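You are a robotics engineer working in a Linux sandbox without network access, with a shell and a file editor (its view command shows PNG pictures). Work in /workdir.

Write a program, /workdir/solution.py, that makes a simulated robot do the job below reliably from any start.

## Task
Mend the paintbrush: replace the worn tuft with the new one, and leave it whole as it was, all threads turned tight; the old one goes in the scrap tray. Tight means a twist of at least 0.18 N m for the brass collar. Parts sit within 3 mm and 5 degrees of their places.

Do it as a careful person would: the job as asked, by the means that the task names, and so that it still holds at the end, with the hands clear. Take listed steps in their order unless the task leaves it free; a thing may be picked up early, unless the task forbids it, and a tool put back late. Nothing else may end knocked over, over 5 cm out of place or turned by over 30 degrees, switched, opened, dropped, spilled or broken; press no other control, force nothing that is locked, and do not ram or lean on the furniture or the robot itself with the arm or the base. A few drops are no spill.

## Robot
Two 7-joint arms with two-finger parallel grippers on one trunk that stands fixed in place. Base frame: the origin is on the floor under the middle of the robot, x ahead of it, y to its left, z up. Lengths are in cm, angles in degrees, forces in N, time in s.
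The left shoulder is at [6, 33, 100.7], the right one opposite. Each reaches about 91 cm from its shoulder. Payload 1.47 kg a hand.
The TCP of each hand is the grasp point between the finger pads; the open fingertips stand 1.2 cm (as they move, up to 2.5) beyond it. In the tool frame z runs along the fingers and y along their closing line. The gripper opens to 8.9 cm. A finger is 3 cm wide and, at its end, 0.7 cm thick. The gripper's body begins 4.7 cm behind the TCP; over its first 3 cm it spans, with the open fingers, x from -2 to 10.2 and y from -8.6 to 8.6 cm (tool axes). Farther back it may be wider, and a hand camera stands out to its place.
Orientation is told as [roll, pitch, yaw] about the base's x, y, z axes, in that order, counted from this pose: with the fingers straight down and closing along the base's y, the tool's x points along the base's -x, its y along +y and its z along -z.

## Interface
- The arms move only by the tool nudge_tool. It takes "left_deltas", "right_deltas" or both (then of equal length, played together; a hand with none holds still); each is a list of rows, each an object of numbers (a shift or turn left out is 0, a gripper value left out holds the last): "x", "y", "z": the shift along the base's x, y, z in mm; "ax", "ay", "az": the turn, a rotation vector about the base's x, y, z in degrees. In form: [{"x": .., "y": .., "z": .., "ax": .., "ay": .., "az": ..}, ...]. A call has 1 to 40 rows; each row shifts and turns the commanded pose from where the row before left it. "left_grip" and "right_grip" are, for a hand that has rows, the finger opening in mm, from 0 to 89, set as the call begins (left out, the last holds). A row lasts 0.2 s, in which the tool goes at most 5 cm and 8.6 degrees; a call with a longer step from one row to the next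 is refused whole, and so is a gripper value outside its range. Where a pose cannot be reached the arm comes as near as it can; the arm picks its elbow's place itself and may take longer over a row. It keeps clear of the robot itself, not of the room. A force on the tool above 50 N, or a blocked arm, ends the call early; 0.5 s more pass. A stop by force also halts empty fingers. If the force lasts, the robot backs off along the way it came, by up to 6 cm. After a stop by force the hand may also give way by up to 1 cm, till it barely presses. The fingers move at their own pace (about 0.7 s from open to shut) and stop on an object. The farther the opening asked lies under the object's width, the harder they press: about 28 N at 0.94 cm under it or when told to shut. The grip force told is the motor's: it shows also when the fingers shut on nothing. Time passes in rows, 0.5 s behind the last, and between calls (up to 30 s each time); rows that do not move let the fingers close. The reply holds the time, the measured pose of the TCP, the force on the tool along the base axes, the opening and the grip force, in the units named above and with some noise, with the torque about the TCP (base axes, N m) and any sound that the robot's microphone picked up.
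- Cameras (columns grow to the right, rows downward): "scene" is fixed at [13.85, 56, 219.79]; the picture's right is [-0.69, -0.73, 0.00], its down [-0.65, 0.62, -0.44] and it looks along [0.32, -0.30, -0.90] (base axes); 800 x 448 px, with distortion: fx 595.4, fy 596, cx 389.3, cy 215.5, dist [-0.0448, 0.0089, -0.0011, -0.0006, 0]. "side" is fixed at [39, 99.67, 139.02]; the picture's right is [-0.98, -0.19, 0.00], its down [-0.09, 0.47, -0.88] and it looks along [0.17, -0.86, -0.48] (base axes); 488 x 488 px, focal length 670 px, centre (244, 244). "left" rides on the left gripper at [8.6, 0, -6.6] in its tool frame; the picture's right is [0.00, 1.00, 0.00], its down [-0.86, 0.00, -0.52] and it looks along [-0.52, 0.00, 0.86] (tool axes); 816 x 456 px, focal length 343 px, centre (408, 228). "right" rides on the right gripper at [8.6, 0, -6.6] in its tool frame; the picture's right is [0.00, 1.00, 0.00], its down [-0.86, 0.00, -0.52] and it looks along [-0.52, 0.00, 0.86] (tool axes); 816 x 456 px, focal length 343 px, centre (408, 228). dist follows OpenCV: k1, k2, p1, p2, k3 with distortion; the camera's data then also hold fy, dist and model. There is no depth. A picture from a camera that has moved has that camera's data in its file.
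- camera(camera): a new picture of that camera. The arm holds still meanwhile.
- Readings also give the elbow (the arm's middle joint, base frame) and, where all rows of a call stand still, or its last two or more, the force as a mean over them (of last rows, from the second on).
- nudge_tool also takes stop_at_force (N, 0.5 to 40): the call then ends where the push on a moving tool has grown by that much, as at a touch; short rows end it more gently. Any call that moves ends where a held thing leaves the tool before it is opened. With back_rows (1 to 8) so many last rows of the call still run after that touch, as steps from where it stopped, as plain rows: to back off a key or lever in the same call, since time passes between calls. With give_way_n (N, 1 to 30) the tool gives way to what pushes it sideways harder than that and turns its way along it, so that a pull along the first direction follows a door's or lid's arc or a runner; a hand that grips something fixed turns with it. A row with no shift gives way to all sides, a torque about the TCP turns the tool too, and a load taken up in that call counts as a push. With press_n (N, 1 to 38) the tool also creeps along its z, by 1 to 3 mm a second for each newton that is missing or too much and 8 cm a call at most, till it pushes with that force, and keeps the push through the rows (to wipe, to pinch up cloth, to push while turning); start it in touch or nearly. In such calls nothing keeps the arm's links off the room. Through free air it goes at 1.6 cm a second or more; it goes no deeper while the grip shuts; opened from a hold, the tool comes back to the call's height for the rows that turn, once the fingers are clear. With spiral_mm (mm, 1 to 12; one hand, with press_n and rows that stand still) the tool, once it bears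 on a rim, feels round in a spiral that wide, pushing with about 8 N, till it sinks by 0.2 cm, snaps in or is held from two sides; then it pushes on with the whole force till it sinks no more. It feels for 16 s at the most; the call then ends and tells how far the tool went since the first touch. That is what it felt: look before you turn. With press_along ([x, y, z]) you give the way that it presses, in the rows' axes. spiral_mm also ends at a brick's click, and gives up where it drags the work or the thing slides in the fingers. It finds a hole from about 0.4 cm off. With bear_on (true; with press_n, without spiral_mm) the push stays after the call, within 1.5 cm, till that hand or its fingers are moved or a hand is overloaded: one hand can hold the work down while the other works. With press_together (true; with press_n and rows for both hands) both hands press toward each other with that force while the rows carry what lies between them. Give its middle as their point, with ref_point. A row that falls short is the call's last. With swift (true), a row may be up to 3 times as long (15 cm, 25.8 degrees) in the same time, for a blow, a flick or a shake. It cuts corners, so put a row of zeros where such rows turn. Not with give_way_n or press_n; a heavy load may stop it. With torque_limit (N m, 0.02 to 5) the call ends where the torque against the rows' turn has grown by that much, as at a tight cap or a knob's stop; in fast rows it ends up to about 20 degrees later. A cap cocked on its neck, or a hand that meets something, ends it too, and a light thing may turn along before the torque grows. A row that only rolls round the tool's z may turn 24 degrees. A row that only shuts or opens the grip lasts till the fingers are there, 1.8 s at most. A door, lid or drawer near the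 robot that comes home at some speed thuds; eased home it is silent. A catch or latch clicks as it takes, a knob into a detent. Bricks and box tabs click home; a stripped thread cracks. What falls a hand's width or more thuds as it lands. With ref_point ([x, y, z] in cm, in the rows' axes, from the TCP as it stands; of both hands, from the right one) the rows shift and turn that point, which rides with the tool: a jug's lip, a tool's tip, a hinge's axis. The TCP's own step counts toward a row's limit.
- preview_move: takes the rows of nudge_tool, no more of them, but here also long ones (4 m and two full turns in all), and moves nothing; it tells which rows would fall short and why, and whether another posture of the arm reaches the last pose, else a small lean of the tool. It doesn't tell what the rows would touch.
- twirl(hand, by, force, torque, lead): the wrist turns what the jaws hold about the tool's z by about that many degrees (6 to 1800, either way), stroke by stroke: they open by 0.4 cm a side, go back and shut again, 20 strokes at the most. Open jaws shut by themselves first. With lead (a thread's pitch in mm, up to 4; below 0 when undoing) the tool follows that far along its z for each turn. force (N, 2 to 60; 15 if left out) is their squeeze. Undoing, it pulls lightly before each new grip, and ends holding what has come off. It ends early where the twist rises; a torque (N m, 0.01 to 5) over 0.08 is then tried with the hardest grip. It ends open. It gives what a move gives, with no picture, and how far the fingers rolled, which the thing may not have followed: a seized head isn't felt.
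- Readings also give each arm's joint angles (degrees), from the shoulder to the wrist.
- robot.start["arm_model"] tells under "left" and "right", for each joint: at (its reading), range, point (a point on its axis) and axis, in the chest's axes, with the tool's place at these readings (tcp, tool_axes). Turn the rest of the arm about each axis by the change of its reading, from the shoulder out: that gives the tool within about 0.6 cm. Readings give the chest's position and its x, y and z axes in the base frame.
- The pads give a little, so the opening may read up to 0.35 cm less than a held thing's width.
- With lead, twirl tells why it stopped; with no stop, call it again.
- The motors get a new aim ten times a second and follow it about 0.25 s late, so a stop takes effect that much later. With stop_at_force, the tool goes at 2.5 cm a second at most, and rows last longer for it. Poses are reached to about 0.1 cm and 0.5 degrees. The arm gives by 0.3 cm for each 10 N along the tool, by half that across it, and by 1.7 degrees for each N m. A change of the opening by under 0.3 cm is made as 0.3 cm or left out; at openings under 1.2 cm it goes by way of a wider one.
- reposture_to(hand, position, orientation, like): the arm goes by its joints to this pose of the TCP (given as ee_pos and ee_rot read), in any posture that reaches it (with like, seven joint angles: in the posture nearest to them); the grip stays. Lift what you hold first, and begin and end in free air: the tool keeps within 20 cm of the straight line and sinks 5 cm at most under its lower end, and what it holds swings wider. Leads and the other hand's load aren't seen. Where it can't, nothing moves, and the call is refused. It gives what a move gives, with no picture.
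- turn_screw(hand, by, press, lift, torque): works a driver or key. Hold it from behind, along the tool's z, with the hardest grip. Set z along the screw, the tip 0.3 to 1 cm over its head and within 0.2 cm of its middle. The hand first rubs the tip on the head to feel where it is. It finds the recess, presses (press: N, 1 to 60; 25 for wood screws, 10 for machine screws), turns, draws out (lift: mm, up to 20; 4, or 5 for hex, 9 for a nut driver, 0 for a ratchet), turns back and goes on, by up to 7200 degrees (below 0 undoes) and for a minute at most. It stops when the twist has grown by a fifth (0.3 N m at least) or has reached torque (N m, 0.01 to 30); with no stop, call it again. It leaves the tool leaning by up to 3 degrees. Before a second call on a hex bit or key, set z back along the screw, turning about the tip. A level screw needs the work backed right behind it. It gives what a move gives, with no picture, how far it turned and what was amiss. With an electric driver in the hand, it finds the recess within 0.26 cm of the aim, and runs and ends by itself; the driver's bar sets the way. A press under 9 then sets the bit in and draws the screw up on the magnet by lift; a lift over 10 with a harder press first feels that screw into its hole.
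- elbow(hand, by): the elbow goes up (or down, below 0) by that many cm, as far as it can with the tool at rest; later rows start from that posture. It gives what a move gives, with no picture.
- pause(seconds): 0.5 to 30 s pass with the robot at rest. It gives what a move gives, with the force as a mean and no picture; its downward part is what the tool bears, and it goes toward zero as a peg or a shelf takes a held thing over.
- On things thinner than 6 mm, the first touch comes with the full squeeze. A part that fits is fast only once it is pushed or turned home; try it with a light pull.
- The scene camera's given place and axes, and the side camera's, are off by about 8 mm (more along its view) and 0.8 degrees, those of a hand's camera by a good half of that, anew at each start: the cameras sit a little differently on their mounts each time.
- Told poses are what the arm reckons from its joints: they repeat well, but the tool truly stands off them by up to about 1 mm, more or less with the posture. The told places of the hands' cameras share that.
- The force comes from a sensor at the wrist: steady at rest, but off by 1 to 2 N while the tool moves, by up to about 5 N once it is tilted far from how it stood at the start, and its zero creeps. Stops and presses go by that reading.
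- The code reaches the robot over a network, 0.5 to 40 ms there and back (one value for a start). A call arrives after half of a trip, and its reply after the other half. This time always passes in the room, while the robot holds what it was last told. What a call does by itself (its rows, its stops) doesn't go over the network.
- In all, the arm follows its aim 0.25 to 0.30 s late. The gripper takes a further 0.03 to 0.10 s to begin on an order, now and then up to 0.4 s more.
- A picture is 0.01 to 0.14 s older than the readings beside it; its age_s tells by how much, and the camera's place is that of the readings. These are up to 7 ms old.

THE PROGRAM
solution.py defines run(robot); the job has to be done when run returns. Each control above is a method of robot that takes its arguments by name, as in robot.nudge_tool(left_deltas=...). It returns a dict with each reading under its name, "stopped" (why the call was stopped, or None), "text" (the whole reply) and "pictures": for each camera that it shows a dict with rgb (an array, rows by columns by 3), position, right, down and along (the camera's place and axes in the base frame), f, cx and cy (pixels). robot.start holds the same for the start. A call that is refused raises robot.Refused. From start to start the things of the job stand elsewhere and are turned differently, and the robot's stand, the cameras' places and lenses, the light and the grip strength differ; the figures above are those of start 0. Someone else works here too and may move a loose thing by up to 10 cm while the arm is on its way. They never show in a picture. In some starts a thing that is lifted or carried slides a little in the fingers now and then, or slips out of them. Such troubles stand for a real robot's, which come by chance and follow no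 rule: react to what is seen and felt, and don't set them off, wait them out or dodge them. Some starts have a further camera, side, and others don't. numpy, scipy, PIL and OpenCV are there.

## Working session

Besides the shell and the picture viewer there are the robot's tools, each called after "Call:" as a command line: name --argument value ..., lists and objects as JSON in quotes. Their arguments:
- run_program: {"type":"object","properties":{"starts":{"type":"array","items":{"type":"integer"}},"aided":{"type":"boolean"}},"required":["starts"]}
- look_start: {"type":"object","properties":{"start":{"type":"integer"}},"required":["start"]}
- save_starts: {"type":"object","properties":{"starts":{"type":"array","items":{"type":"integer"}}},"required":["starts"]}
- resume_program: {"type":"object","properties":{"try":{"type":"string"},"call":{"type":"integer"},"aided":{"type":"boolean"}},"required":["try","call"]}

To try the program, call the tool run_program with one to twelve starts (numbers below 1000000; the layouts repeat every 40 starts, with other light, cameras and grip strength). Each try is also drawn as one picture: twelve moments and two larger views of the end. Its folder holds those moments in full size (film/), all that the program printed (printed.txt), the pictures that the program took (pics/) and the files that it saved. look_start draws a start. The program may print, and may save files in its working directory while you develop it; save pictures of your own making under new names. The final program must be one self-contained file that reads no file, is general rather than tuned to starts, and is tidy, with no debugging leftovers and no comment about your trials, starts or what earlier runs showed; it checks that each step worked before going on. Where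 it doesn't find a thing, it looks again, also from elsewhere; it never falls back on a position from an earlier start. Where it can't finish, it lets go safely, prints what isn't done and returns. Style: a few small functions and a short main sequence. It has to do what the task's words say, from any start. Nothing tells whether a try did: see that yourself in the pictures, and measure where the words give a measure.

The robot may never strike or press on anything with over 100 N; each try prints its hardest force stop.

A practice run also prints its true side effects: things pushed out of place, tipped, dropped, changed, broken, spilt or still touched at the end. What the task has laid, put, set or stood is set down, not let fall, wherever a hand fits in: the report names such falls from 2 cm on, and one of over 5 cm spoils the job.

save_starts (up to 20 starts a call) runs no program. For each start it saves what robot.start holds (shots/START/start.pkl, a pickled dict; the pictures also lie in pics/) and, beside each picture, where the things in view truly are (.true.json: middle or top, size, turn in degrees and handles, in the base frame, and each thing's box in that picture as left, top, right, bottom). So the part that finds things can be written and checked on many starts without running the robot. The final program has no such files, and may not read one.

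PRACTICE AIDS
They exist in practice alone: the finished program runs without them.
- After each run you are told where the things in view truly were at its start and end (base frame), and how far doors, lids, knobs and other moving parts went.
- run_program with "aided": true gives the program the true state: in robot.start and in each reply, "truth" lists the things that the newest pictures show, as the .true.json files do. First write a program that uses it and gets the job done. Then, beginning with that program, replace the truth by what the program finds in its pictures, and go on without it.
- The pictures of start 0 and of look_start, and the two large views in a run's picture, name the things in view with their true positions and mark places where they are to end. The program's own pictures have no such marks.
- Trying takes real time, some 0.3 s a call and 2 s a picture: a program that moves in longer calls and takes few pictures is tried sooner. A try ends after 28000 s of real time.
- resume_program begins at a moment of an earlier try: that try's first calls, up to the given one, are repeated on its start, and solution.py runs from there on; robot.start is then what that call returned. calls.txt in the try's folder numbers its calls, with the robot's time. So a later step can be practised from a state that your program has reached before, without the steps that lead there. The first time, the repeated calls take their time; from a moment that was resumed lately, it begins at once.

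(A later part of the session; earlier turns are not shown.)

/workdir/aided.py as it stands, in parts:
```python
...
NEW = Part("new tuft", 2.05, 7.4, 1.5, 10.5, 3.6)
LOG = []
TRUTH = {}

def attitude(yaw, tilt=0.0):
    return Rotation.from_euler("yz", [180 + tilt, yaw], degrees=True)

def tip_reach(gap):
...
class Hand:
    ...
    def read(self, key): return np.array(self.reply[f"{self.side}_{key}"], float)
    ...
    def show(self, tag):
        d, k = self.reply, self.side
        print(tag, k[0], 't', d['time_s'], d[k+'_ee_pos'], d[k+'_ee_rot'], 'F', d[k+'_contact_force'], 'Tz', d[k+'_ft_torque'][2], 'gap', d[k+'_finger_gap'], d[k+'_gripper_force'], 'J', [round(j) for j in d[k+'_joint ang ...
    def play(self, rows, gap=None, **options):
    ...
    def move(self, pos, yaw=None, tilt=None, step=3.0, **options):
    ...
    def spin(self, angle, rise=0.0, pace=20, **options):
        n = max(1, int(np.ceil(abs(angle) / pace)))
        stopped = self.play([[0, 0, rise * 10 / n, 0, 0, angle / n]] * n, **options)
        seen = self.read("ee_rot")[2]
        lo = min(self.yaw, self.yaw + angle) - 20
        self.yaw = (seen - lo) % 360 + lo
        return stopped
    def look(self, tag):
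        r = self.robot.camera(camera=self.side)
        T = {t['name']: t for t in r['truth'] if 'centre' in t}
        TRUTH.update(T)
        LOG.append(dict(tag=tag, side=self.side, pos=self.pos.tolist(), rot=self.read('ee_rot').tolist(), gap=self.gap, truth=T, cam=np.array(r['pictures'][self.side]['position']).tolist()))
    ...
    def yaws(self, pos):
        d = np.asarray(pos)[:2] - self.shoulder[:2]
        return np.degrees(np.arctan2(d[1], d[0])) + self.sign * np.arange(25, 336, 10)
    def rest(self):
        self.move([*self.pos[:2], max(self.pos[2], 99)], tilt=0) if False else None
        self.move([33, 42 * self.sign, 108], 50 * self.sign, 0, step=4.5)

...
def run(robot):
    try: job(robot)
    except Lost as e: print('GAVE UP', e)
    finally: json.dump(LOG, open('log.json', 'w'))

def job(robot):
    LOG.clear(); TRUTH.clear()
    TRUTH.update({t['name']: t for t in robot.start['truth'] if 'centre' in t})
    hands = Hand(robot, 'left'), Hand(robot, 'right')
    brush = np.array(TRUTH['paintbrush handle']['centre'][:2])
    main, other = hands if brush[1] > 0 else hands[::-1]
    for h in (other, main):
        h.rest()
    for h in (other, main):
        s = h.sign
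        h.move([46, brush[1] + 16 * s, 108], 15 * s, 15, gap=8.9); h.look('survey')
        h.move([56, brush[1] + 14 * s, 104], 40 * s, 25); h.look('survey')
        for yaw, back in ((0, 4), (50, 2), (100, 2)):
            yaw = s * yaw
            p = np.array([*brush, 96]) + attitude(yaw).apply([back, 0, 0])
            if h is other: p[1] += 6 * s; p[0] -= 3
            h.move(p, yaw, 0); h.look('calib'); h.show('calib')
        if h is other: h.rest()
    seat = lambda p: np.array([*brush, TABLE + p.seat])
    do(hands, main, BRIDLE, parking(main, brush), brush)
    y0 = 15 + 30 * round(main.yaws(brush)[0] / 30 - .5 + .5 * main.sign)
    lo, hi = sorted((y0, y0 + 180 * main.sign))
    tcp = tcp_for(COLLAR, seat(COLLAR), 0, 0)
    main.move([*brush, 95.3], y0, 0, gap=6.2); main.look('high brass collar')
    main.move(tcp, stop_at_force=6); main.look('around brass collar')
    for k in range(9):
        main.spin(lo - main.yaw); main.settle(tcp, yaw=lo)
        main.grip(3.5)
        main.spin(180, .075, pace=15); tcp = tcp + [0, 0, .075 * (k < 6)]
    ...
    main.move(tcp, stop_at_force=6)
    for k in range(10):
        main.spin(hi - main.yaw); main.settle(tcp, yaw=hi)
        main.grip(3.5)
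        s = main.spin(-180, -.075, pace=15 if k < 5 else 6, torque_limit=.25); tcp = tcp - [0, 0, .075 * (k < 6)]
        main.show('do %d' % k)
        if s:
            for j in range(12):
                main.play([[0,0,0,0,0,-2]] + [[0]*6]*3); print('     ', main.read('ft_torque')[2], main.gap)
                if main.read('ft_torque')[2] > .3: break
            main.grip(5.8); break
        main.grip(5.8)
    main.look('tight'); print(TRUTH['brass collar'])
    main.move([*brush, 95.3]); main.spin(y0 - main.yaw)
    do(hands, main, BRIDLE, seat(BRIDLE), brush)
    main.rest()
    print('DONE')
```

Call:
run_program --starts '[0,1,3,4,5,6]' --aided true

```text
start 0: the program ran to its end; ended at 345 s after 287 calls; force stops 0; side effects: none; picture: runs/012_start0/film.png
truly, at the start (base frame, cm): new tuft middle [66.9, 18.0, 77.7], turned -177.0 degrees; twine bridle middle [65.0, 6.0, 87.9], turned -90.0 degrees; brass collar middle [65.0, 6.0, 85.8], turned -90.0 degrees; worn tuft middle [65.0, 6.0, 88.2], turned -90.0 degrees; scrap tray top [56.0, 24.0, 74.4], turned -59.0 degrees; scrap tray middle [56.0, 24.0, 75.3], turned -59.0 degrees; paintbrush handle middle [65.0, 6.0, 79.9], turned -90.0 degrees
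truly, at the end (base frame, cm): new tuft middle [65.0, 6.1, 88.2], turned 169.0 degrees; twine bridle middle [65.0, 6.0, 87.9], turned -90.0 degrees; brass collar middle [65.0, 6.0, 85.8], turned -118.0 degrees; worn tuft middle [56.0, 24.0, 78.1], turned -73.0 degrees; scrap tray top [56.0, 24.0, 74.4], turned -59.0 degrees; madder red t-shirt middle [53.2, 55.4, 76.6], its own corners (two of the hem, then the upper outer ends) [[55.0, 54.7, 74.1], [51.6, 60.5, 74.1], [49.4, 64.1, 74.5], [59.8, 48.1, 74.1]], the middle of its top edge [53.1, 66.9, 74.1], 24% lying open; brush stock middle [56.1, -38.0, 75.1], turned -90.0 degrees; scrap tray middle [56.0, 24.0, 75.3], turned -59.0 degrees
8 26.2 J [52, 58, -28, 68, 27, 60, -128] 
   in hand gripped brass collar [ 0.01 -0.04  1.85] tilt 0 gap 4.48
   in hand lifted brass collar [ 0.05 -0.06  1.78] tilt 0 gap 4.48
   in hand carried brass collar [-0.05 -0.02  1.84] tilt 0 gap 4.48
down -0.08 l t 240.4 [65.08, 6.01, 88.08] [0.0, 0.2, 0.8] F [-1.2, -0.2, 0.6] Tz 0.02 gap 4.48 26.3 J [44, 44, -30, 73, 22, 69, -166] stopped in row 20 (left hand): the force on the tool changed by as much as was asked; the 
   in hand down brass collar [ 0.07 -0.01  1.78] tilt 0 gap 4.48
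   placed [65.0, 6.0, 86.3] 0
do 0 l t 254.2 [64.99, 6.01, 88.21] [0.1, -0.2, 14.5] F [-1.2, 0.2, 2.9] Tz 0.02 gap 4.64 27.3 J [45, 44, -32, 74, 23, 69, -153] 
do 1 l t 263.9 [64.99, 6.0, 88.01] [0.1, -0.2, 14.9] F [0.6, 0.9, 2.6] Tz 0.05 gap 4.64 27.3 J [46, 44, -32, 74, 23, 68, -152] 
do 2 l t 272.7 [65.03, 6.01, 87.94] [0.1, 0.0, 14.7] F [-1.2, 0.0, 2.8] Tz 0.01 gap 4.64 27.9 J [45, 44, -32, 73, 23, 69, -153] 
do 3 l t 282.6 [65.04, 6.03, 87.91] [-0.1, 0.0, 14.8] F [-0.9, 0.1, 3.0] Tz -0.02 gap 4.64 27.7 J [46, 44, -32, 74, 24, 68, -153] 
do 4 l t 292.5 [65.02, 6.04, 87.8] [0.0, 0.1, 14.7] F [-0.6, -0.2, 0.6] Tz 0.01 gap 4.64 27.9 J [45, 45, -32, 73, 24, 69, -153] 
do 5 l t 305.8 [65.05, 6.02, 87.78] [0.0, -0.2, 15.2] F [-0.8, 0.0, 0.7] Tz 0.08 gap 4.64 27.8 J [45, 44, -31, 74, 23, 68, -152] 
do 6 l t 311.9 [65.01, 6.01, 87.66] [0.1, -0.3, -174.1] F [-1.4, 0.0, 0.9] Tz -0.01 gap 4.64 28.6 J [58, 55, -58, 72, 46, 77, 8] stopped in row 3 (left hand): the torque grew by the amount asked; the commanded pose is n
      0.01 4.64
      0.23 4.64
      0.34 4.64
{'name': 'brass collar', 'centre': [65.0, 6.0, 85.8], 'size': [4.6, 4.6, 2.3], 'yaw': -118.0, 'tilt': 0, 'foot_top_z': [84.7, 87.0]}
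== twine bridle left tilt 0 [ 2.  -4.4  4.6] [2.  0.4 8.4] from [54.  6. 74.] to [65.  6. 87.]
grip l t 328.2 [53.95, 5.97, 76.79] [-0.4, -0.1, -4.3] F [-1.1, -0.2, 0.8] Tz 0.0 gap 3.19 25.6 J [53, 34, -26, 109, 22, 42, -170] 
   in hand gripped twine bridle [-0.04  0.05  1.89] tilt 0 gap 3.19
   in hand lifted twine bridle [-0.05 -0.03  1.9 ] tilt 1 gap 3.19
   in hand carried twine bridle [-0.02 -0.03  1.89] tilt 0 gap 3.19
down -0.04 l t 339.3 [65.03, 5.95, 89.77] [-0.3, -0.3, 0.0] F [-1.1, -0.6, 0.9] Tz 0.01 gap 3.19 25.4 J [44, 43, -30, 72, 21, 70, -166] stopped in row 16 (left hand): the force on the tool changed by as much as was asked; the 
   in hand down twine bridle [-0.06  0.06  1.87] tilt 0 gap 3.19
   placed [65.0, 6.0, 87.9] 0
DONE

start 1: the program crashed; ended at 129 s after 99 calls; force stops 0; side effects: mop collar is still touched; picture: runs/012_start1/film.png
truly, at the start (base frame, cm): new tuft middle [66.2, -15.5, 77.7], turned -69.0 degrees; twine bridle middle [60.0, 6.0, 87.9], turned -90.0 degrees; brass collar middle [60.0, 6.0, 85.8], turned -90.0 degrees; worn tuft middle [60.0, 6.0, 88.2], turned -90.0 degrees; scrap tray top [62.7, 25.0, 74.4], turned -86.0 degrees; paintbrush handle middle [60.0, 6.0, 79.9], turned -90.0 degrees; scrap tray middle [62.7, 25.0, 75.3], turned -86.0 degrees; locking peg middle [64.1, -31.9, 76.5], turned -90.0 degrees; short cane middle [68.7, -27.8, 77.8], turned -90.0 degrees; brush stock middle [51.1, -38.0, 75.1], turned -90.0 degrees; short cane middle [68.7, -31.9, 77.8], turned -90.0 degrees; paintbrush leaflet middle [82.1, -0.5, 87.3], turned -84.0 degrees; short cane middle [68.7, -36.0, 77.8], turned -90.0 degrees; locking peg middle [64.1, -40.1, 76.5], turned -90.0 degrees
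truly, at the end (base frame, cm): new tuft middle [66.2, -15.5, 77.7], turned -69.0 degrees; clamp ring middle [60.0, 6.0, 86.1], turned -88.0 degrees; twine bridle middle [49.1, 5.9, 74.9], turned -96.0 degrees; brass collar middle [60.1, -2.1, 93.9], turned -3.0 degrees; worn tuft middle [60.0, 6.0, 88.2], turned -91.0 degrees; scrap tray top [62.7, 25.0, 74.4], turned -86.0 degrees; paintbrush handle middle [60.0, 6.0, 79.9], turned -90.0 degrees; paintbrush leaflet middle [82.1, -0.5, 87.3], turned -84.0 degrees; short cane middle [68.7, -27.8, 77.8], turned -90.0 degrees; scrap tray middle [62.7, 25.0, 75.3], turned -86.0 degrees; locking peg middle [64.1, -31.9, 76.5], turned -90.0 degrees; short cane middle [68.7, -31.9, 77.8], turned -90.0 degrees; brush stock middle [51.1, -38.0, 75.1], turned -90.0 degrees; short cane middle [68.7, -36.0, 77.8], turned -90.0 degrees; locking peg middle [64.1, -40.1, 76.5], turned -90.0 degrees; short cane middle [68.7, -40.1, 77.8], turned -90.0 degrees
4 J [159, -55, -107, 85, -52, 79, -126] 
   in hand gripped twine bridle [ 0.  -0.1  1.9] tilt 1 gap 3.21
   in hand lifted twine bridle [-0.03 -0.1   1.86] tilt 1 gap 3.21
   in hand carried twine bridle [ 0.04 -0.01  1.89] tilt 1 gap 3.21
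   in hand low twine bridle [-0.05 -0.09  1.92] tilt 1 gap 3.21
down -0.05 l t 47.9 [49.09, 5.94, 76.76] [-0.2, 0.1, -7.0] F [0.1, 0.1, 0.3] Tz 0.0 gap 3.21 25.3 J [151, -55, -111, 115, -62, 59, -115] stopped in row 6 (left hand): the force on the tool changed by as much as was asked; the c
   in hand down twine bridle [-0.02 -0.03  1.86] tilt 0 gap 3.21
   placed [49.1, 5.9, 74.9] 0
undo l t 61.5 [59.94, 6.07, 87.85] [-0.3, -0.3, -164.8] F [-1.5, 1.5, 2.6] Tz -0.03 gap 4.48 25.8 J [167, -44, -126, 88, -37, 68, 63] 
undo l t 89.3 [59.98, 6.05, 87.96] [-0.2, -0.1, -164.9] F [-1.2, 2.5, 1.9] Tz -0.01 gap 4.48 27.9 J [166, -44, -124, 88, -38, 69, 64] 
   stroke 5 weight 2.6 0.0 -2.6 on True
   stroke 6 weight 1.5 0.2 -1.3 on False
   in hand lifted brass collar [-0.07  0.08  1.83] tilt 1 gap 4.48
   in hand carried brass collar [ 0.04 -0.02  1.84] tilt 1 gap 4.48
Traceback (most recent call last):
  File "solution.py", line 218, in run
    try: job(robot)
         ~~~^^^^^^^
  File "solution.py", line 260, in job
    do(hands, main, COLLAR, parking(main, brush), brush, lifted=True)
    ~~^^^^^^^^^^^^^^^^^^^^^^^^^^^^^^^^^^^^^^^^^^^^^^^^^^^^^^^^^^^^^^^
  File "solution.py", line 200, in do
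    if transfer(hands, main, part, goal, brush, **kw): return
       ~~~~~~~~^^^^^^^^^^^^^^^^^^^^^^^^^^^^^^^^^^^^^^
  File "solution.py", line 187, in transfer
    hand.move(tcp + [0, 0, 1.5], step=2.5)
    ~~~~~~~~~^^^^^^^^^^^^^^^^^^^^^^^^^^^^^
  File "solution.py", line 59, in move
    return self.play(rows, **options)
           ~~~~~~~~~^^^^^^^^^^^^^^^^^
  File "solution.py", line 46, in play
    self.reply = self.robot.nudge_tool(**{f"{self.side}_deltas": rows[k:k + 40]}, **options)
                 ~~~~~~~~~~~~~~~~~~~~~^^^^^^^^^^^^^^^^^^^^^^^^^^^^^^^^^^^^^^^^^^^^^^^^^^^^^^
Refused: row 1 steps farther than a row can; nothing moved

start 3: the program ran to its end; ended at 356 s after 300 calls; force stops 0; side effects: none; picture: runs/012_start3/film.png
truly, at the start (base frame, cm): new tuft middle [57.0, 11.2, 77.7], turned 137.0 degrees; twine bridle middle [65.0, 1.0, 87.9], turned -90.0 degrees; brass collar middle [65.0, 1.0, 85.8], turned -90.0 degrees; worn tuft middle [65.0, 1.0, 88.2], turned -90.0 degrees; scrap tray top [67.1, 19.8, 74.4], turned -92.0 degrees; paintbrush handle middle [65.0, 1.0, 79.9], turned -90.0 degrees; scrap tray middle [67.1, 19.8, 75.3], turned -92.0 degrees
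truly, at the end (base frame, cm): new tuft middle [65.0, 1.1, 88.2], turned 127.0 degrees; twine bridle middle [65.0, 1.0, 87.9], turned -90.0 degrees; brass collar middle [65.0, 1.0, 85.8], turned -123.0 degrees; worn tuft middle [67.0, 19.7, 78.1], turned -71.0 degrees; scrap tray top [67.1, 19.8, 74.4], turned -92.0 degrees; madder red t-shirt middle [53.2, 50.4, 76.6], its own corners (two of the hem, then the upper outer ends) [[55.0, 49.7, 74.1], [51.6, 55.5, 74.1], [49.4, 59.1, 74.5], [59.8, 43.1, 74.1]], the middle of its top edge [53.1, 61.9, 74.1], 24% lying open; brush stock middle [56.1, -43.0, 75.1], turned -90.0 degrees
1 gap 4.48 25.4 J [56, 58, -28, 67, 27, 61, -138] 
   in hand gripped brass collar [-0.08 -0.05  1.82] tilt 0 gap 4.48
   in hand lifted brass collar [-0.05 -0.03  1.89] tilt 1 gap 4.48
   in hand carried brass collar [-0.02  0.01  1.83] tilt 0 gap 4.48
down 0.01 l t 252.3 [65.04, 0.97, 88.17] [0.0, 0.4, -3.6] F [-0.3, 0.2, 0.0] Tz 0.0 gap 4.48 25.9 J [45, 50, -30, 62, 23, 73, -166] stopped in row 20 (left hand): the force on the tool changed by as much as was asked; the 
   in hand down brass collar [-0.07  0.03  1.87] tilt 0 gap 4.48
   placed [65.0, 1.0, 86.3] 0
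do 0 l t 266.7 [65.0, 1.03, 88.06] [-0.1, -0.2, 14.6] F [-0.2, 0.1, 0.0] Tz 0.0 gap 4.64 28.1 J [46, 50, -31, 64, 24, 72, -148] 
do 1 l t 275.7 [64.98, 1.01, 88.02] [0.1, -0.1, 15.0] F [0.1, 0.2, -0.1] Tz 0.01 gap 4.6 27.9 J [47, 50, -32, 64, 25, 73, -148] 
do 2 l t 284.0 [65.01, 1.0, 87.93] [0.2, -0.1, 14.9] F [0.3, -0.2, 0.2] Tz 0.0 gap 4.6 27.8 J [47, 50, -32, 64, 25, 73, -148] 
do 3 l t 294.0 [65.03, 1.02, 87.85] [0.4, -0.3, 15.0] F [0.0, 1.0, 0.0] Tz 0.01 gap 4.64 28.1 J [47, 50, -33, 63, 26, 73, -148] 
do 4 l t 303.2 [64.95, 1.04, 87.82] [0.0, 0.0, 15.0] F [0.6, 0.7, 3.0] Tz 0.02 gap 4.64 28.3 J [47, 50, -33, 64, 26, 73, -149] 
do 5 l t 315.1 [64.99, 1.03, 87.69] [0.2, 0.1, 15.1] F [-2.4, 0.9, -0.1] Tz 0.08 gap 4.64 28.2 J [46, 50, -31, 63, 25, 73, -148] 
do 6 l t 321.3 [65.03, 1.03, 87.73] [0.0, -0.1, -174.9] F [-0.2, -0.3, 0.1] Tz 0.0 gap 4.64 27.6 J [57, 59, -57, 62, 47, 80, 14] stopped in row 3 (left hand): the torque grew by the amount asked; the commanded pose is n
      0.0 4.64
      0.21 4.64
      0.34 4.64
{'name': 'brass collar', 'centre': [65.0, 1.0, 85.8], 'size': [4.6, 4.6, 2.3], 'yaw': -123.0, 'tilt': 0, 'foot_top_z': [84.7, 87.0]}
== twine bridle left tilt 0 [ 2.  -8.8  4.5] [ 2.  -3.5  8.4] from [54.   0.9 74. ] to [65.  1. 87.]
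grip l t 339.3 [54.0, 0.91, 76.81] [-0.3, -0.1, -8.7] F [-0.6, 0.0, 0.2] Tz -0.01 gap 3.2 25.6 J [56, 38, -25, 102, 22, 45, -169] 
   in hand gripped twine bridle [ 0.1  -0.02  1.91] tilt 0 gap 3.2
   in hand lifted twine bridle [ 0.07 -0.06  1.95] tilt 1 gap 3.2
   in hand carried twine bridle [ 0.02 -0.01  1.9 ] tilt 0 gap 3.2
down -0.02 l t 350.4 [65.06, 1.02, 89.79] [0.4, 0.1, -3.6] F [-0.4, 0.3, 0.7] Tz -0.01 gap 3.2 25.3 J [44, 49, -27, 61, 21, 75, -164] stopped in row 17 (left hand): the force on the tool changed by as much as was asked; the 
   in hand down twine bridle [ 0.06 -0.04  1.89] tilt 1 gap 3.2
   placed [65.0, 1.0, 87.9] 0
DONE

start 4: the program ran to its end; ended at 338 s after 294 calls; force stops 0; side effects: none; picture: runs/012_start4/film.png
truly, at the start (base frame, cm): new tuft middle [63.9, -10.8, 77.7], turned 116.0 degrees; twine bridle middle [60.0, 1.0, 87.9], turned -90.0 degrees; brass collar middle [60.0, 1.0, 85.8], turned -90.0 degrees; worn tuft middle [60.0, 1.0, 88.2], turned -90.0 degrees; scrap tray top [64.5, 17.0, 74.4], turned -115.0 degrees; paintbrush handle middle [60.0, 1.0, 79.9], turned -90.0 degrees
truly, at the end (base frame, cm): new tuft middle [60.0, 1.0, 88.2], turned 123.0 degrees; twine bridle middle [60.1, 1.0, 87.9], turned -90.0 degrees; brass collar middle [60.0, 1.0, 85.8], turned -125.0 degrees; worn tuft middle [64.4, 17.0, 78.1], turned -73.0 degrees; scrap tray top [64.5, 17.0, 74.4], turned -115.0 degrees; madder red t-shirt middle [48.2, 50.4, 76.6], its own corners (two of the hem, then the upper outer ends) [[50.0, 49.6, 74.1], [46.6, 55.5, 74.1], [44.4, 59.1, 74.5], [54.8, 43.1, 74.1]], the middle of its top edge [48.2, 61.9, 74.1], 24% lying open; brush stock middle [51.1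, -43.0, 75.1], turned -90.0 degrees; locking peg middle [64.1, -45.1, 76.5], turned -90.0 degrees; locking peg middle [64.1, -36.9, 76.5], turned -90.0 degrees
24.8 J [59, 54, -26, 74, 25, 58, -128] 
   in hand gripped brass collar [0.07 0.01 1.87] tilt 0 gap 4.48
   in hand lifted brass collar [ 0.   -0.07  1.81] tilt 0 gap 4.48
   in hand carried brass collar [ 0.07 -0.02  1.86] tilt 0 gap 4.48
down -0.04 l t 232.3 [59.99, 1.03, 88.12] [-0.1, -0.1, -5.6] F [0.8, 0.4, 0.4] Tz -0.01 gap 4.48 25.1 J [50, 38, -27, 82, 18, 64, -165] stopped in row 21 (left hand): the force on the tool changed by as much as was asked; the 
   in hand down brass collar [-0.01 -0.03  1.82] tilt 0 gap 4.48
   placed [60.0, 1.0, 86.3] 0
do 0 l t 247.7 [59.97, 1.02, 88.1] [-0.2, -0.1, 14.8] F [0.8, -1.7, 0.4] Tz 0.02 gap 4.61 27.8 J [51, 38, -28, 82, 19, 64, -146] 
do 1 l t 257.4 [59.96, 1.0, 88.12] [0.2, 0.0, 14.6] F [-2.2, 0.7, 4.1] Tz 0.02 gap 4.61 27.3 J [52, 39, -29, 81, 19, 65, -146] 
do 2 l t 267.4 [60.05, 0.97, 87.89] [0.2, -0.2, 15.3] F [-1.0, 2.4, 0.3] Tz 0.03 gap 4.61 27.7 J [52, 39, -29, 82, 19, 65, -145] 
do 3 l t 275.3 [60.02, 1.03, 87.79] [0.1, -0.4, 14.8] F [0.2, -0.1, 0.5] Tz -0.01 gap 4.61 27.7 J [52, 38, -28, 82, 19, 64, -145] 
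do 4 l t 285.0 [60.0, 1.0, 87.68] [0.0, 0.1, 15.2] F [0.1, 0.3, 0.4] Tz 0.03 gap 4.61 27.9 J [51, 39, -28, 82, 19, 64, -145] 
do 5 l t 298.1 [59.98, 1.03, 87.77] [0.0, -0.2, 15.2] F [2.4, -1.0, 0.1] Tz 0.1 gap 4.61 28.1 J [51, 38, -28, 82, 19, 64, -145] 
do 6 l t 304.1 [59.98, 1.03, 87.71] [-0.1, -0.1, -174.3] F [-0.2, 0.0, 0.2] Tz 0.01 gap 4.61 27.6 J [68, 50, -57, 80, 42, 72, 14] stopped in row 3 (left hand): the torque grew by the amount asked; the commanded pose is n
      0.0 4.61
      0.23 4.61
      0.36 4.61
{'name': 'brass collar', 'centre': [60.0, 1.0, 85.8], 'size': [4.6, 4.6, 2.3], 'yaw': -125.0, 'tilt': 0, 'foot_top_z': [84.7, 87.0]}
== twine bridle left tilt 0 [  2.  -11.7   4.4] [ 2.  -5.7  8.4] from [48.9  1.  74. ] to [60.  1. 87.]
grip l t 321.7 [48.86, 1.04, 76.79] [0.1, -0.2, -11.6] F [-0.1, 0.2, 0.2] Tz 0.0 gap 3.17 26.3 J [58, 31, -22, 113, 18, 39, -167] 
   in hand gripped twine bridle [-0.14 -0.01  1.89] tilt 0 gap 3.17
   in hand lifted twine bridle [-0.12 -0.04  1.92] tilt 0 gap 3.17
   in hand carried twine bridle [-0.05 -0.01  1.84] tilt 0 gap 3.17
down -0.06 l t 332.6 [59.98, 0.99, 89.75] [0.1, -0.2, -5.9] F [-0.3, 0.1, 0.7] Tz 0.0 gap 3.17 25.5 J [50, 37, -28, 80, 18, 66, -165] stopped in row 16 (left hand): the force on the tool changed by as much as was asked; the 
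   in hand down twine bridle [-0.11  0.02  1.85] tilt 0 gap 3.17
   placed [60.1, 1.0, 87.9] 0
DONE

start 5: the program ran to its end; ended at 349 s after 295 calls; force stops 0; side effects: none; picture: runs/012_start5/film.png
truly, at the start (base frame, cm): new tuft middle [62.1, -14.1, 77.7], turned -10.0 degrees; twine bridle middle [60.0, 1.0, 87.9], turned -90.0 degrees; brass collar middle [60.0, 1.0, 85.8], turned -90.0 degrees; worn tuft middle [60.0, 1.0, 88.2], turned -90.0 degrees; scrap tray top [49.1, 15.5, 74.4], turned -74.0 degrees; paintbrush handle middle [60.0, 1.0, 79.9], turned -90.0 degrees; scrap tray middle [49.1, 15.5, 75.3], turned -74.0 degrees; locking peg middle [64.1, -36.9, 76.5], turned -90.0 degrees; brush stock middle [51.1, -43.0, 75.1], turned -90.0 degrees; short cane middle [68.7, -32.8, 77.8], turned -90.0 degrees; short cane middle [68.7, -36.9, 77.8], turned -90.0 degrees; short cane middle [68.7, -41.0, 77.8], turned -90.0 degrees; locking peg middle [64.1, -45.1, 76.5], turned -90.0 degrees
truly, at the end (base frame, cm): new tuft middle [60.0, 1.0, 88.2], turned -2.0 degrees; twine bridle middle [60.1, 1.0, 87.9], turned -89.0 degrees; brass collar middle [60.0, 1.0, 85.8], turned -125.0 degrees; worn tuft middle [49.2, 15.5, 78.1], turned -80.0 degrees; scrap tray top [49.1, 15.5, 74.4], turned -74.0 degrees; madder red t-shirt middle [48.2, 50.4, 76.6], its own corners (two of the hem, then the upper outer ends) [[50.0, 49.7, 74.1], [46.6, 55.5, 74.1], [44.4, 59.1, 74.5], [54.8, 43.1, 74.1]], the middle of its top edge [48.1, 61.9, 74.1], 24% lying open; brush stock middle [51.1, -43.0, 75.1], turned -90.0 degrees; locking peg middle [64.1, -45.1, 76.5], turned -90.0 degrees; locking peg middle [64.1, -36.9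, 76.5], turned -90.0 degrees
.3 J [44, 44, -31, 94, 28, 50, -142] 
   in hand gripped brass collar [-0.02  0.04  1.99] tilt 0 gap 4.48
   in hand lifted brass collar [0.02 0.02 1.91] tilt 1 gap 4.48
   in hand carried brass collar [0.03 0.07 1.99] tilt 0 gap 4.48
down 0.08 l t 243.4 [59.99, 1.05, 88.24] [-0.3, 0.0, -5.5] F [-0.2, 0.0, 0.6] Tz 0.0 gap 4.48 24.2 J [49, 37, -25, 82, 17, 64, -164] stopped in row 21 (left hand): the force on the tool changed by as much as was asked; the 
   in hand down brass collar [-0.01  0.06  1.94] tilt 0 gap 4.48
   placed [60.0, 1.0, 86.3] 0
do 0 l t 258.9 [59.95, 0.99, 88.12] [-0.5, -0.1, 14.8] F [-1.1, -0.6, 3.2] Tz 0.02 gap 4.61 28.0 J [51, 38, -28, 82, 19, 64, -145] 
do 1 l t 268.1 [59.98, 0.98, 88.04] [-0.1, -0.3, 14.8] F [1.3, -0.6, 3.4] Tz 0.03 gap 4.61 27.9 J [51, 38, -28, 82, 19, 64, -145] 
do 2 l t 278.0 [59.99, 0.99, 87.94] [0.0, 0.1, 14.7] F [-1.5, -0.4, 2.9] Tz 0.0 gap 4.61 28.0 J [50, 38, -27, 82, 18, 64, -145] 
do 3 l t 287.2 [59.99, 0.97, 87.91] [-0.5, -0.2, 14.7] F [-0.3, -1.4, 3.5] Tz 0.02 gap 4.61 28.5 J [51, 38, -28, 83, 19, 64, -146] 
do 4 l t 295.3 [59.95, 0.96, 87.77] [-0.3, -0.4, 14.7] F [-0.7, -0.6, 4.0] Tz 0.04 gap 4.61 27.5 J [50, 38, -27, 83, 18, 63, -145] 
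do 5 l t 308.6 [59.97, 0.96, 87.76] [0.3, 0.0, 15.2] F [-0.3, -1.0, 0.9] Tz 0.1 gap 4.61 27.9 J [51, 39, -28, 82, 19, 65, -145] 
do 6 l t 315.5 [60.03, 0.97, 87.7] [-0.2, -0.2, -173.6] F [-0.2, 0.1, 0.7] Tz 0.0 gap 4.61 28.0 J [68, 50, -56, 80, 42, 73, 15] stopped in row 3 (left hand): the torque grew by the amount asked; the commanded pose is n
      0.0 4.61
      0.18 4.61
      0.33 4.61
{'name': 'brass collar', 'centre': [60.0, 1.0, 85.8], 'size': [4.6, 4.6, 2.3], 'yaw': -125.0, 'tilt': 0, 'foot_top_z': [84.7, 87.0]}
== twine bridle left tilt 0 [  2.  -11.6   4.5] [ 2.  -5.7  8.4] from [48.9  1.1 74. ] to [60.  1. 87.]
grip l t 332.9 [48.89, 1.18, 76.72] [0.0, -0.3, -11.7] F [-0.1, -0.3, 0.7] Tz 0.0 gap 3.17 25.9 J [58, 31, -22, 113, 18, 39, -167] 
   in hand gripped twine bridle [0.   0.02 1.82] tilt 0 gap 3.17
   in hand lifted twine bridle [-0.02  0.05  1.84] tilt 1 gap 3.17
   in hand carried twine bridle [-0.1   0.08  1.86] tilt 0 gap 3.17
down -0.09 l t 343.9 [60.06, 0.96, 89.72] [0.0, -0.2, -5.7] F [-0.8, -0.2, 1.1] Tz 0.0 gap 3.17 25.5 J [50, 37, -27, 80, 18, 66, -165] stopped in row 16 (left hand): the force on the tool changed by as much as was asked; the 
   in hand down twine bridle [-0.03  0.04  1.82] tilt 0 gap 3.17
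   placed [60.1, 1.0, 87.9] 0
DONE

start 6: the program crashed; ended at 335 s after 283 calls; force stops 0; side effects: none; picture: runs/012_start6/film.png
truly, at the start (base frame, cm): new tuft middle [72.1, -24.6, 77.7], turned -165.0 degrees; twine bridle middle [65.0, -4.0, 87.9], turned -90.0 degrees; brass collar middle [65.0, -4.0, 85.8], turned -90.0 degrees; worn tuft middle [65.0, -4.0, 88.2], turned -90.0 degrees; scrap tray top [59.8, 12.1, 74.4], turned -93.0 degrees; scrap tray middle [59.8, 12.1, 75.3], turned -93.0 degrees; paintbrush handle middle [65.0, -4.0, 79.9], turned -90.0 degrees
truly, at the end (base frame, cm): new tuft middle [65.0, -3.9, 88.2], turned -149.0 degrees; clamp ring middle [65.0, -4.0, 86.1], turned -92.0 degrees; twine bridle middle [54.0, -3.9, 74.9], turned -85.0 degrees; brass collar middle [65.0, -4.0, 85.8], turned 92.0 degrees; worn tuft middle [59.8, 12.1, 78.1], turned -75.0 degrees; scrap tray top [59.8, 12.1, 74.4], turned -93.0 degrees; paintbrush handle middle [65.0, -4.0, 79.9], turned -92.0 degrees; scrap tray middle [59.8, 12.1, 75.3], turned -93.0 degrees; paintbrush leaflet middle [88.6, -11.7, 87.3], turned -90.0 degrees; short cane middle [73.7, -37.8, 77.8], turned -90.0 degrees; madder red t-shirt middle [53.2, 45.4, 76.6], its own corners (two of the hem, then the upper outer ends) [[55.0, 44.7, 74.1], [51.6, 50.5, 74.1], [49.4, 54.1, 74.5], [59.8, 38.1, 74.1]], the middle of its top edge [53.2, 56.9, 74.1], 24% lying open; short cane middle [73.7, -41.9, 77.8], turned -90.0 degrees; short cane middle [73.7, -46.0, 77.8], turned -90.0 degrees
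48
   placed [65.0, -4.0, 86.3] 0
do 0 r t 263.0 [65.03, -4.05, 88.1] [-0.1, -0.1, 164.9] F [0.4, 0.0, 2.3] Tz 0.01 gap 4.64 27.9 J [56, 54, -52, 68, 41, 76, 22] 
SHORT [65.   -4.   88.08] r t 268.8 [64.95, -4.02, 88.24] [0.0, -0.4, -14.8] F [0.1, -0.1, -0.2] Tz 0.0 gap 5.8 0.1 J [42, 44, -25, 71, 18, 69, -148] 
do 1 r t 272.7 [65.04, -4.04, 88.13] [-0.1, 0.0, 164.8] F [0.8, 0.0, 2.1] Tz 0.0 gap 4.64 27.8 J [57, 54, -54, 68, 42, 76, 22] 
do 2 r t 282.2 [65.0, -4.03, 87.98] [-0.1, -0.1, 165.0] F [1.2, -0.3, -0.1] Tz 0.03 gap 4.64 27.5 J [56, 54, -53, 68, 42, 76, 22] 
do 3 r t 291.6 [65.03, -4.04, 87.91] [0.1, 0.4, 164.7] F [1.6, -1.1, 1.7] Tz 0.01 gap 4.64 27.9 J [57, 55, -55, 69, 43, 76, 21] 
do 4 r t 300.4 [65.04, -4.02, 87.75] [0.2, 0.1, 165.1] F [1.4, -1.8, 1.8] Tz 0.01 gap 4.64 28.1 J [57, 55, -54, 68, 43, 76, 21] 
do 5 r t 314.1 [64.98, -3.98, 87.7] [0.5, 0.1, 165.1] F [0.8, -0.2, -0.3] Tz 0.03 gap 4.64 28.0 J [57, 55, -54, 68, 42, 76, 21] 
do 6 r t 321.8 [65.01, -4.0, 87.72] [0.0, 0.0, -25.6] F [0.2, -0.4, 0.0] Tz -0.03 gap 4.6 28.0 J [44, 46, -28, 70, 21, 69, -139] stopped in row 4 (right hand): the torque grew by the amount asked; the commanded pose is 
      0.0 4.6
      -0.01 4.6
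      0.21 4.6
      0.14 4.6
      0.09 4.56
      0.02 4.52
      0.05 4.48
      0.26 4.48
      0.31 4.48
{'name': 'brass collar', 'centre': [65.0, -4.0, 85.8], 'size': [4.6, 4.6, 2.3], 'yaw': 92.0, 'tilt': 0, 'foot_top_z': [84.7, 87.0]}
Traceback (most recent call last):
  File "solution.py", line 218, in run
    try: job(robot)
         ~~~^^^^^^^
  File "solution.py", line 284, in job
    main.move([*brush, 95.3]); main.spin(y0 - main.yaw)
    ~~~~~~~~~^^^^^^^^^^^^^^^^
  File "solution.py", line 59, in move
    return self.play(rows, **options)
           ~~~~~~~~~^^^^^^^^^^^^^^^^^
  File "solution.py", line 46, in play
    self.reply = self.robot.nudge_tool(**{f"{self.side}_deltas": rows[k:k + 40]}, **options)
                 ~~~~~~~~~~~~~~~~~~~~~^^^^^^^^^^^^^^^^^^^^^^^^^^^^^^^^^^^^^^^^^^^^^^^^^^^^^^
Refused: row 1 steps farther than a row can; nothing moved
```

```bash
cd /workdir; grep -n "MOVED\|LOST\|TEXT\|BUMP\|SHORT\|MISSED" runs/012*/printed.txt | cut -c1-260; head -8 runs/012_start1/printed.txt | cut -c1-200; grep -h "in hand" runs/012*/printed.txt | awk '{print}' | grep -v "tilt [01] " | head; grep -h stroke runs/012*/printed.txt; for s in 0 3 4 5 6; do grep calib runs/012_start$s/printed.txt | sed -n '1p;4p' | sed 's/F .*J/J/'; done
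```

```text
runs/012_start3/printed.txt:53:MOVED clamp ring [ 50. -14.  74.] [48.9 -5.5 74. ] 207.8
runs/012_start6/printed.txt:69:SHORT [65.   -4.   88.08] r t 268.8 [64.95, -4.02, 88.24] [0.0, -0.4, -14.8] F [0.1, -0.1, -0.2] Tz 0.0 gap 5.8 0.1 J [42, 44, -25, 71, 18, 69, -148] 
calib r t 10.9 [52.91, -0.01, 95.9] [-0.3, 0.1, 0.0] F [-0.3, -0.1, -0.3] Tz 0.01 gap 8.88 0.0 J [36, 21, -1, 92, 0, 68, -145] 
calib r t 13.0 [55.69, 1.52, 95.9] [0.2, -0.1, -50.0] F [-0.3, -0.2, -0.2] Tz 0.0 gap 8.88 0.1 J [40, 27, -7, 82, 3, 71, -97] 
calib r t 15.2 [57.4, 1.98, 96.02] [0.1, 0.0, -99.9] F [-0.2, 0.0, -0.3] Tz 0.0 gap 8.88 0.0 J [45, 32, -16, 76, 8, 73, -50] 
calib l t 25.6 [56.12, 6.03, 96.01] [-0.4, 0.0, -0.2] F [0.3, 0.1, 0.1] Tz 0.0 gap 8.88 0.0 J [157, -37, -111, 91, -35, 76, -130] 
calib l t 27.6 [58.7, 4.48, 96.08] [0.3, -0.1, 50.4] F [0.3, 0.3, 0.3] Tz 0.0 gap 8.88 0.1 J [168, -39, -122, 82, -33, 78, -82] 
calib l t 29.6 [60.38, 4.1, 95.96] [0.0, -0.2, 99.9] F [0.2, 0.3, 0.3] Tz 0.0 gap 8.88 0.1 J [172, -42, -124, 76, -34, 80, -33] 
== twine bridle left tilt 0 [ 2.  -1.6  8.4] [ 2.  -7.1  4.6] from [60.  6. 87.] to [49.  6. 74.]
grip l t 40.8 [60.01, 5.91, 89.8] [-0.3, 0.1, -1.6] F [0.1, 0.3, 0.1] Tz 0.0 gap 3.21 25.4 J [159, -55, -107, 85, -52, 79, -126] 
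   stroke 5 weight 2.3 0.1 -2.2 on True
   stroke 6 weight 0.9 0.2 -0.7 on False
   stroke 5 weight 2.6 0.0 -2.6 on True
   stroke 6 weight 1.5 0.2 -1.3 on False
   stroke 5 weight 2.2 0.2 -2.0 on True
   stroke 6 weight 0.2 -0.9 -1.1 on False
   stroke 5 weight 2.0 0.4 -1.6 on True
   stroke 6 weight 1.2 0.2 -1.0 on False
   stroke 5 weight 1.3 -0.6 -1.9 on True
   stroke 6 weight 0.7 -0.3 -1.0 on False
   stroke 5 weight 1.3 -0.5 -1.8 on True
   stroke 6 weight 0.3 -0.8 -1.1 on False
calib r t 13.9 [58.08, -0.02, 95.96] [-0.1, -0.2, -0.1] J [37, 30, -6, 78, 3, 72, -149] 
calib l t 27.9 [60.95, 6.1, 95.92] [-0.1, 0.3, 0.0] J [52, 33, -36, 79, 20, 75, -165] 
calib r t 10.6 [57.87, -4.97, 96.02] [0.2, -0.1, 0.0] J [45, 25, -21, 87, 9, 70, -157] 
calib l t 23.6 [61.0, 1.16, 96.14] [-0.4, 0.3, 0.4] J [62, 46, -56, 68, 37, 83, -168] 
calib r t 10.2 [53.0, -4.98, 95.95] [0.0, 0.2, -0.3] J [70, 21, -46, 98, 16, 68, -160] 
calib l t 23.1 [55.96, 0.96, 96.05] [0.1, 0.4, -0.2] J [56, 28, -31, 85, 15, 72, -157] 
calib r t 11.9 [52.84, -5.01, 95.91] [0.0, 0.0, 0.0] J [84, 29, -66, 98, 28, 71, -168] 
calib l t 26.2 [55.89, 1.02, 96.08] [-0.1, 0.0, -0.1] J [64, 30, -41, 85, 20, 72, -160] 
calib l t 12.6 [58.05, 2.04, 95.92] [0.4, 0.0, 0.2] J [48, 29, -23, 81, 11, 72, -156] 
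calib r t 25.1 [60.96, -4.08, 95.9] [0.1, 0.2, -0.2] J [53, 36, -38, 75, 22, 76, -164] 
```

```bash
cd /workdir; python3 - <<'E'
s=open('aided.py').read()
s=s.replace("LOG = []\n","LOG = []\nimport builtins\nDBG = open('debug.txt', 'w')\ndef print(*a):\n    builtins.print(*a, file=DBG, flush=True)\n")
s=s.replace('''        seen = self.read("ee_rot")[2]
        lo = min(self.yaw, self.yaw + angle) - 20
        self.yaw = (seen - lo) % 360 + lo
        return stopped''','''        seen = self.read("ee_rot")[2]
        lo = min(self.yaw, self.yaw + angle) - 20
        self.yaw = (seen - lo) % 360 + lo if stopped else self.yaw + angle
        return stopped
    def begin(self, pos, yaw):
        like = [35, 15, -10, 95, 5, 70, -140]
        self.reply = self.robot.reposture_to(hand=self.side, position=list(map(float, pos)), orientation=[0, 0, yaw], like=like)
        self.yaw = yaw; self.show('begin')''')
s=s.replace("self.move([33, 42 * self.sign, 108], 50 * self.sign, 0, step=4.5)","self.move([48, 50 * self.sign, 103], 60 * self.sign, 0, step=4.5); self.show('rest')")
s=s.replace('''    for h in (other, main):
        h.rest()
''','''    for h in (other, main):
        h.begin([50, 24 * h.sign, 104], 20 * h.sign)
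    main.rest()
''')
s=s.replace("main.play([[0,0,0,0,0,-2]] + [[0]*6]*3);","main.play([[0,0,0,0,0,-2]] + [[0]*6]*3); main.yaw -= 2;")
s=s.replace("y0 = 15 + 30 * round(main.yaws(brush)[0] / 30 - .5 + .5 * main.sign)","y0 = 15 * main.sign")
s=s.replace("except Lost as e: print('GAVE UP', e)","except Lost as e: builtins.print('GAVE UP', e)")
open('aided.py','w').write(s)
E
cp aided.py solution.py
```

```text
(no output)
```

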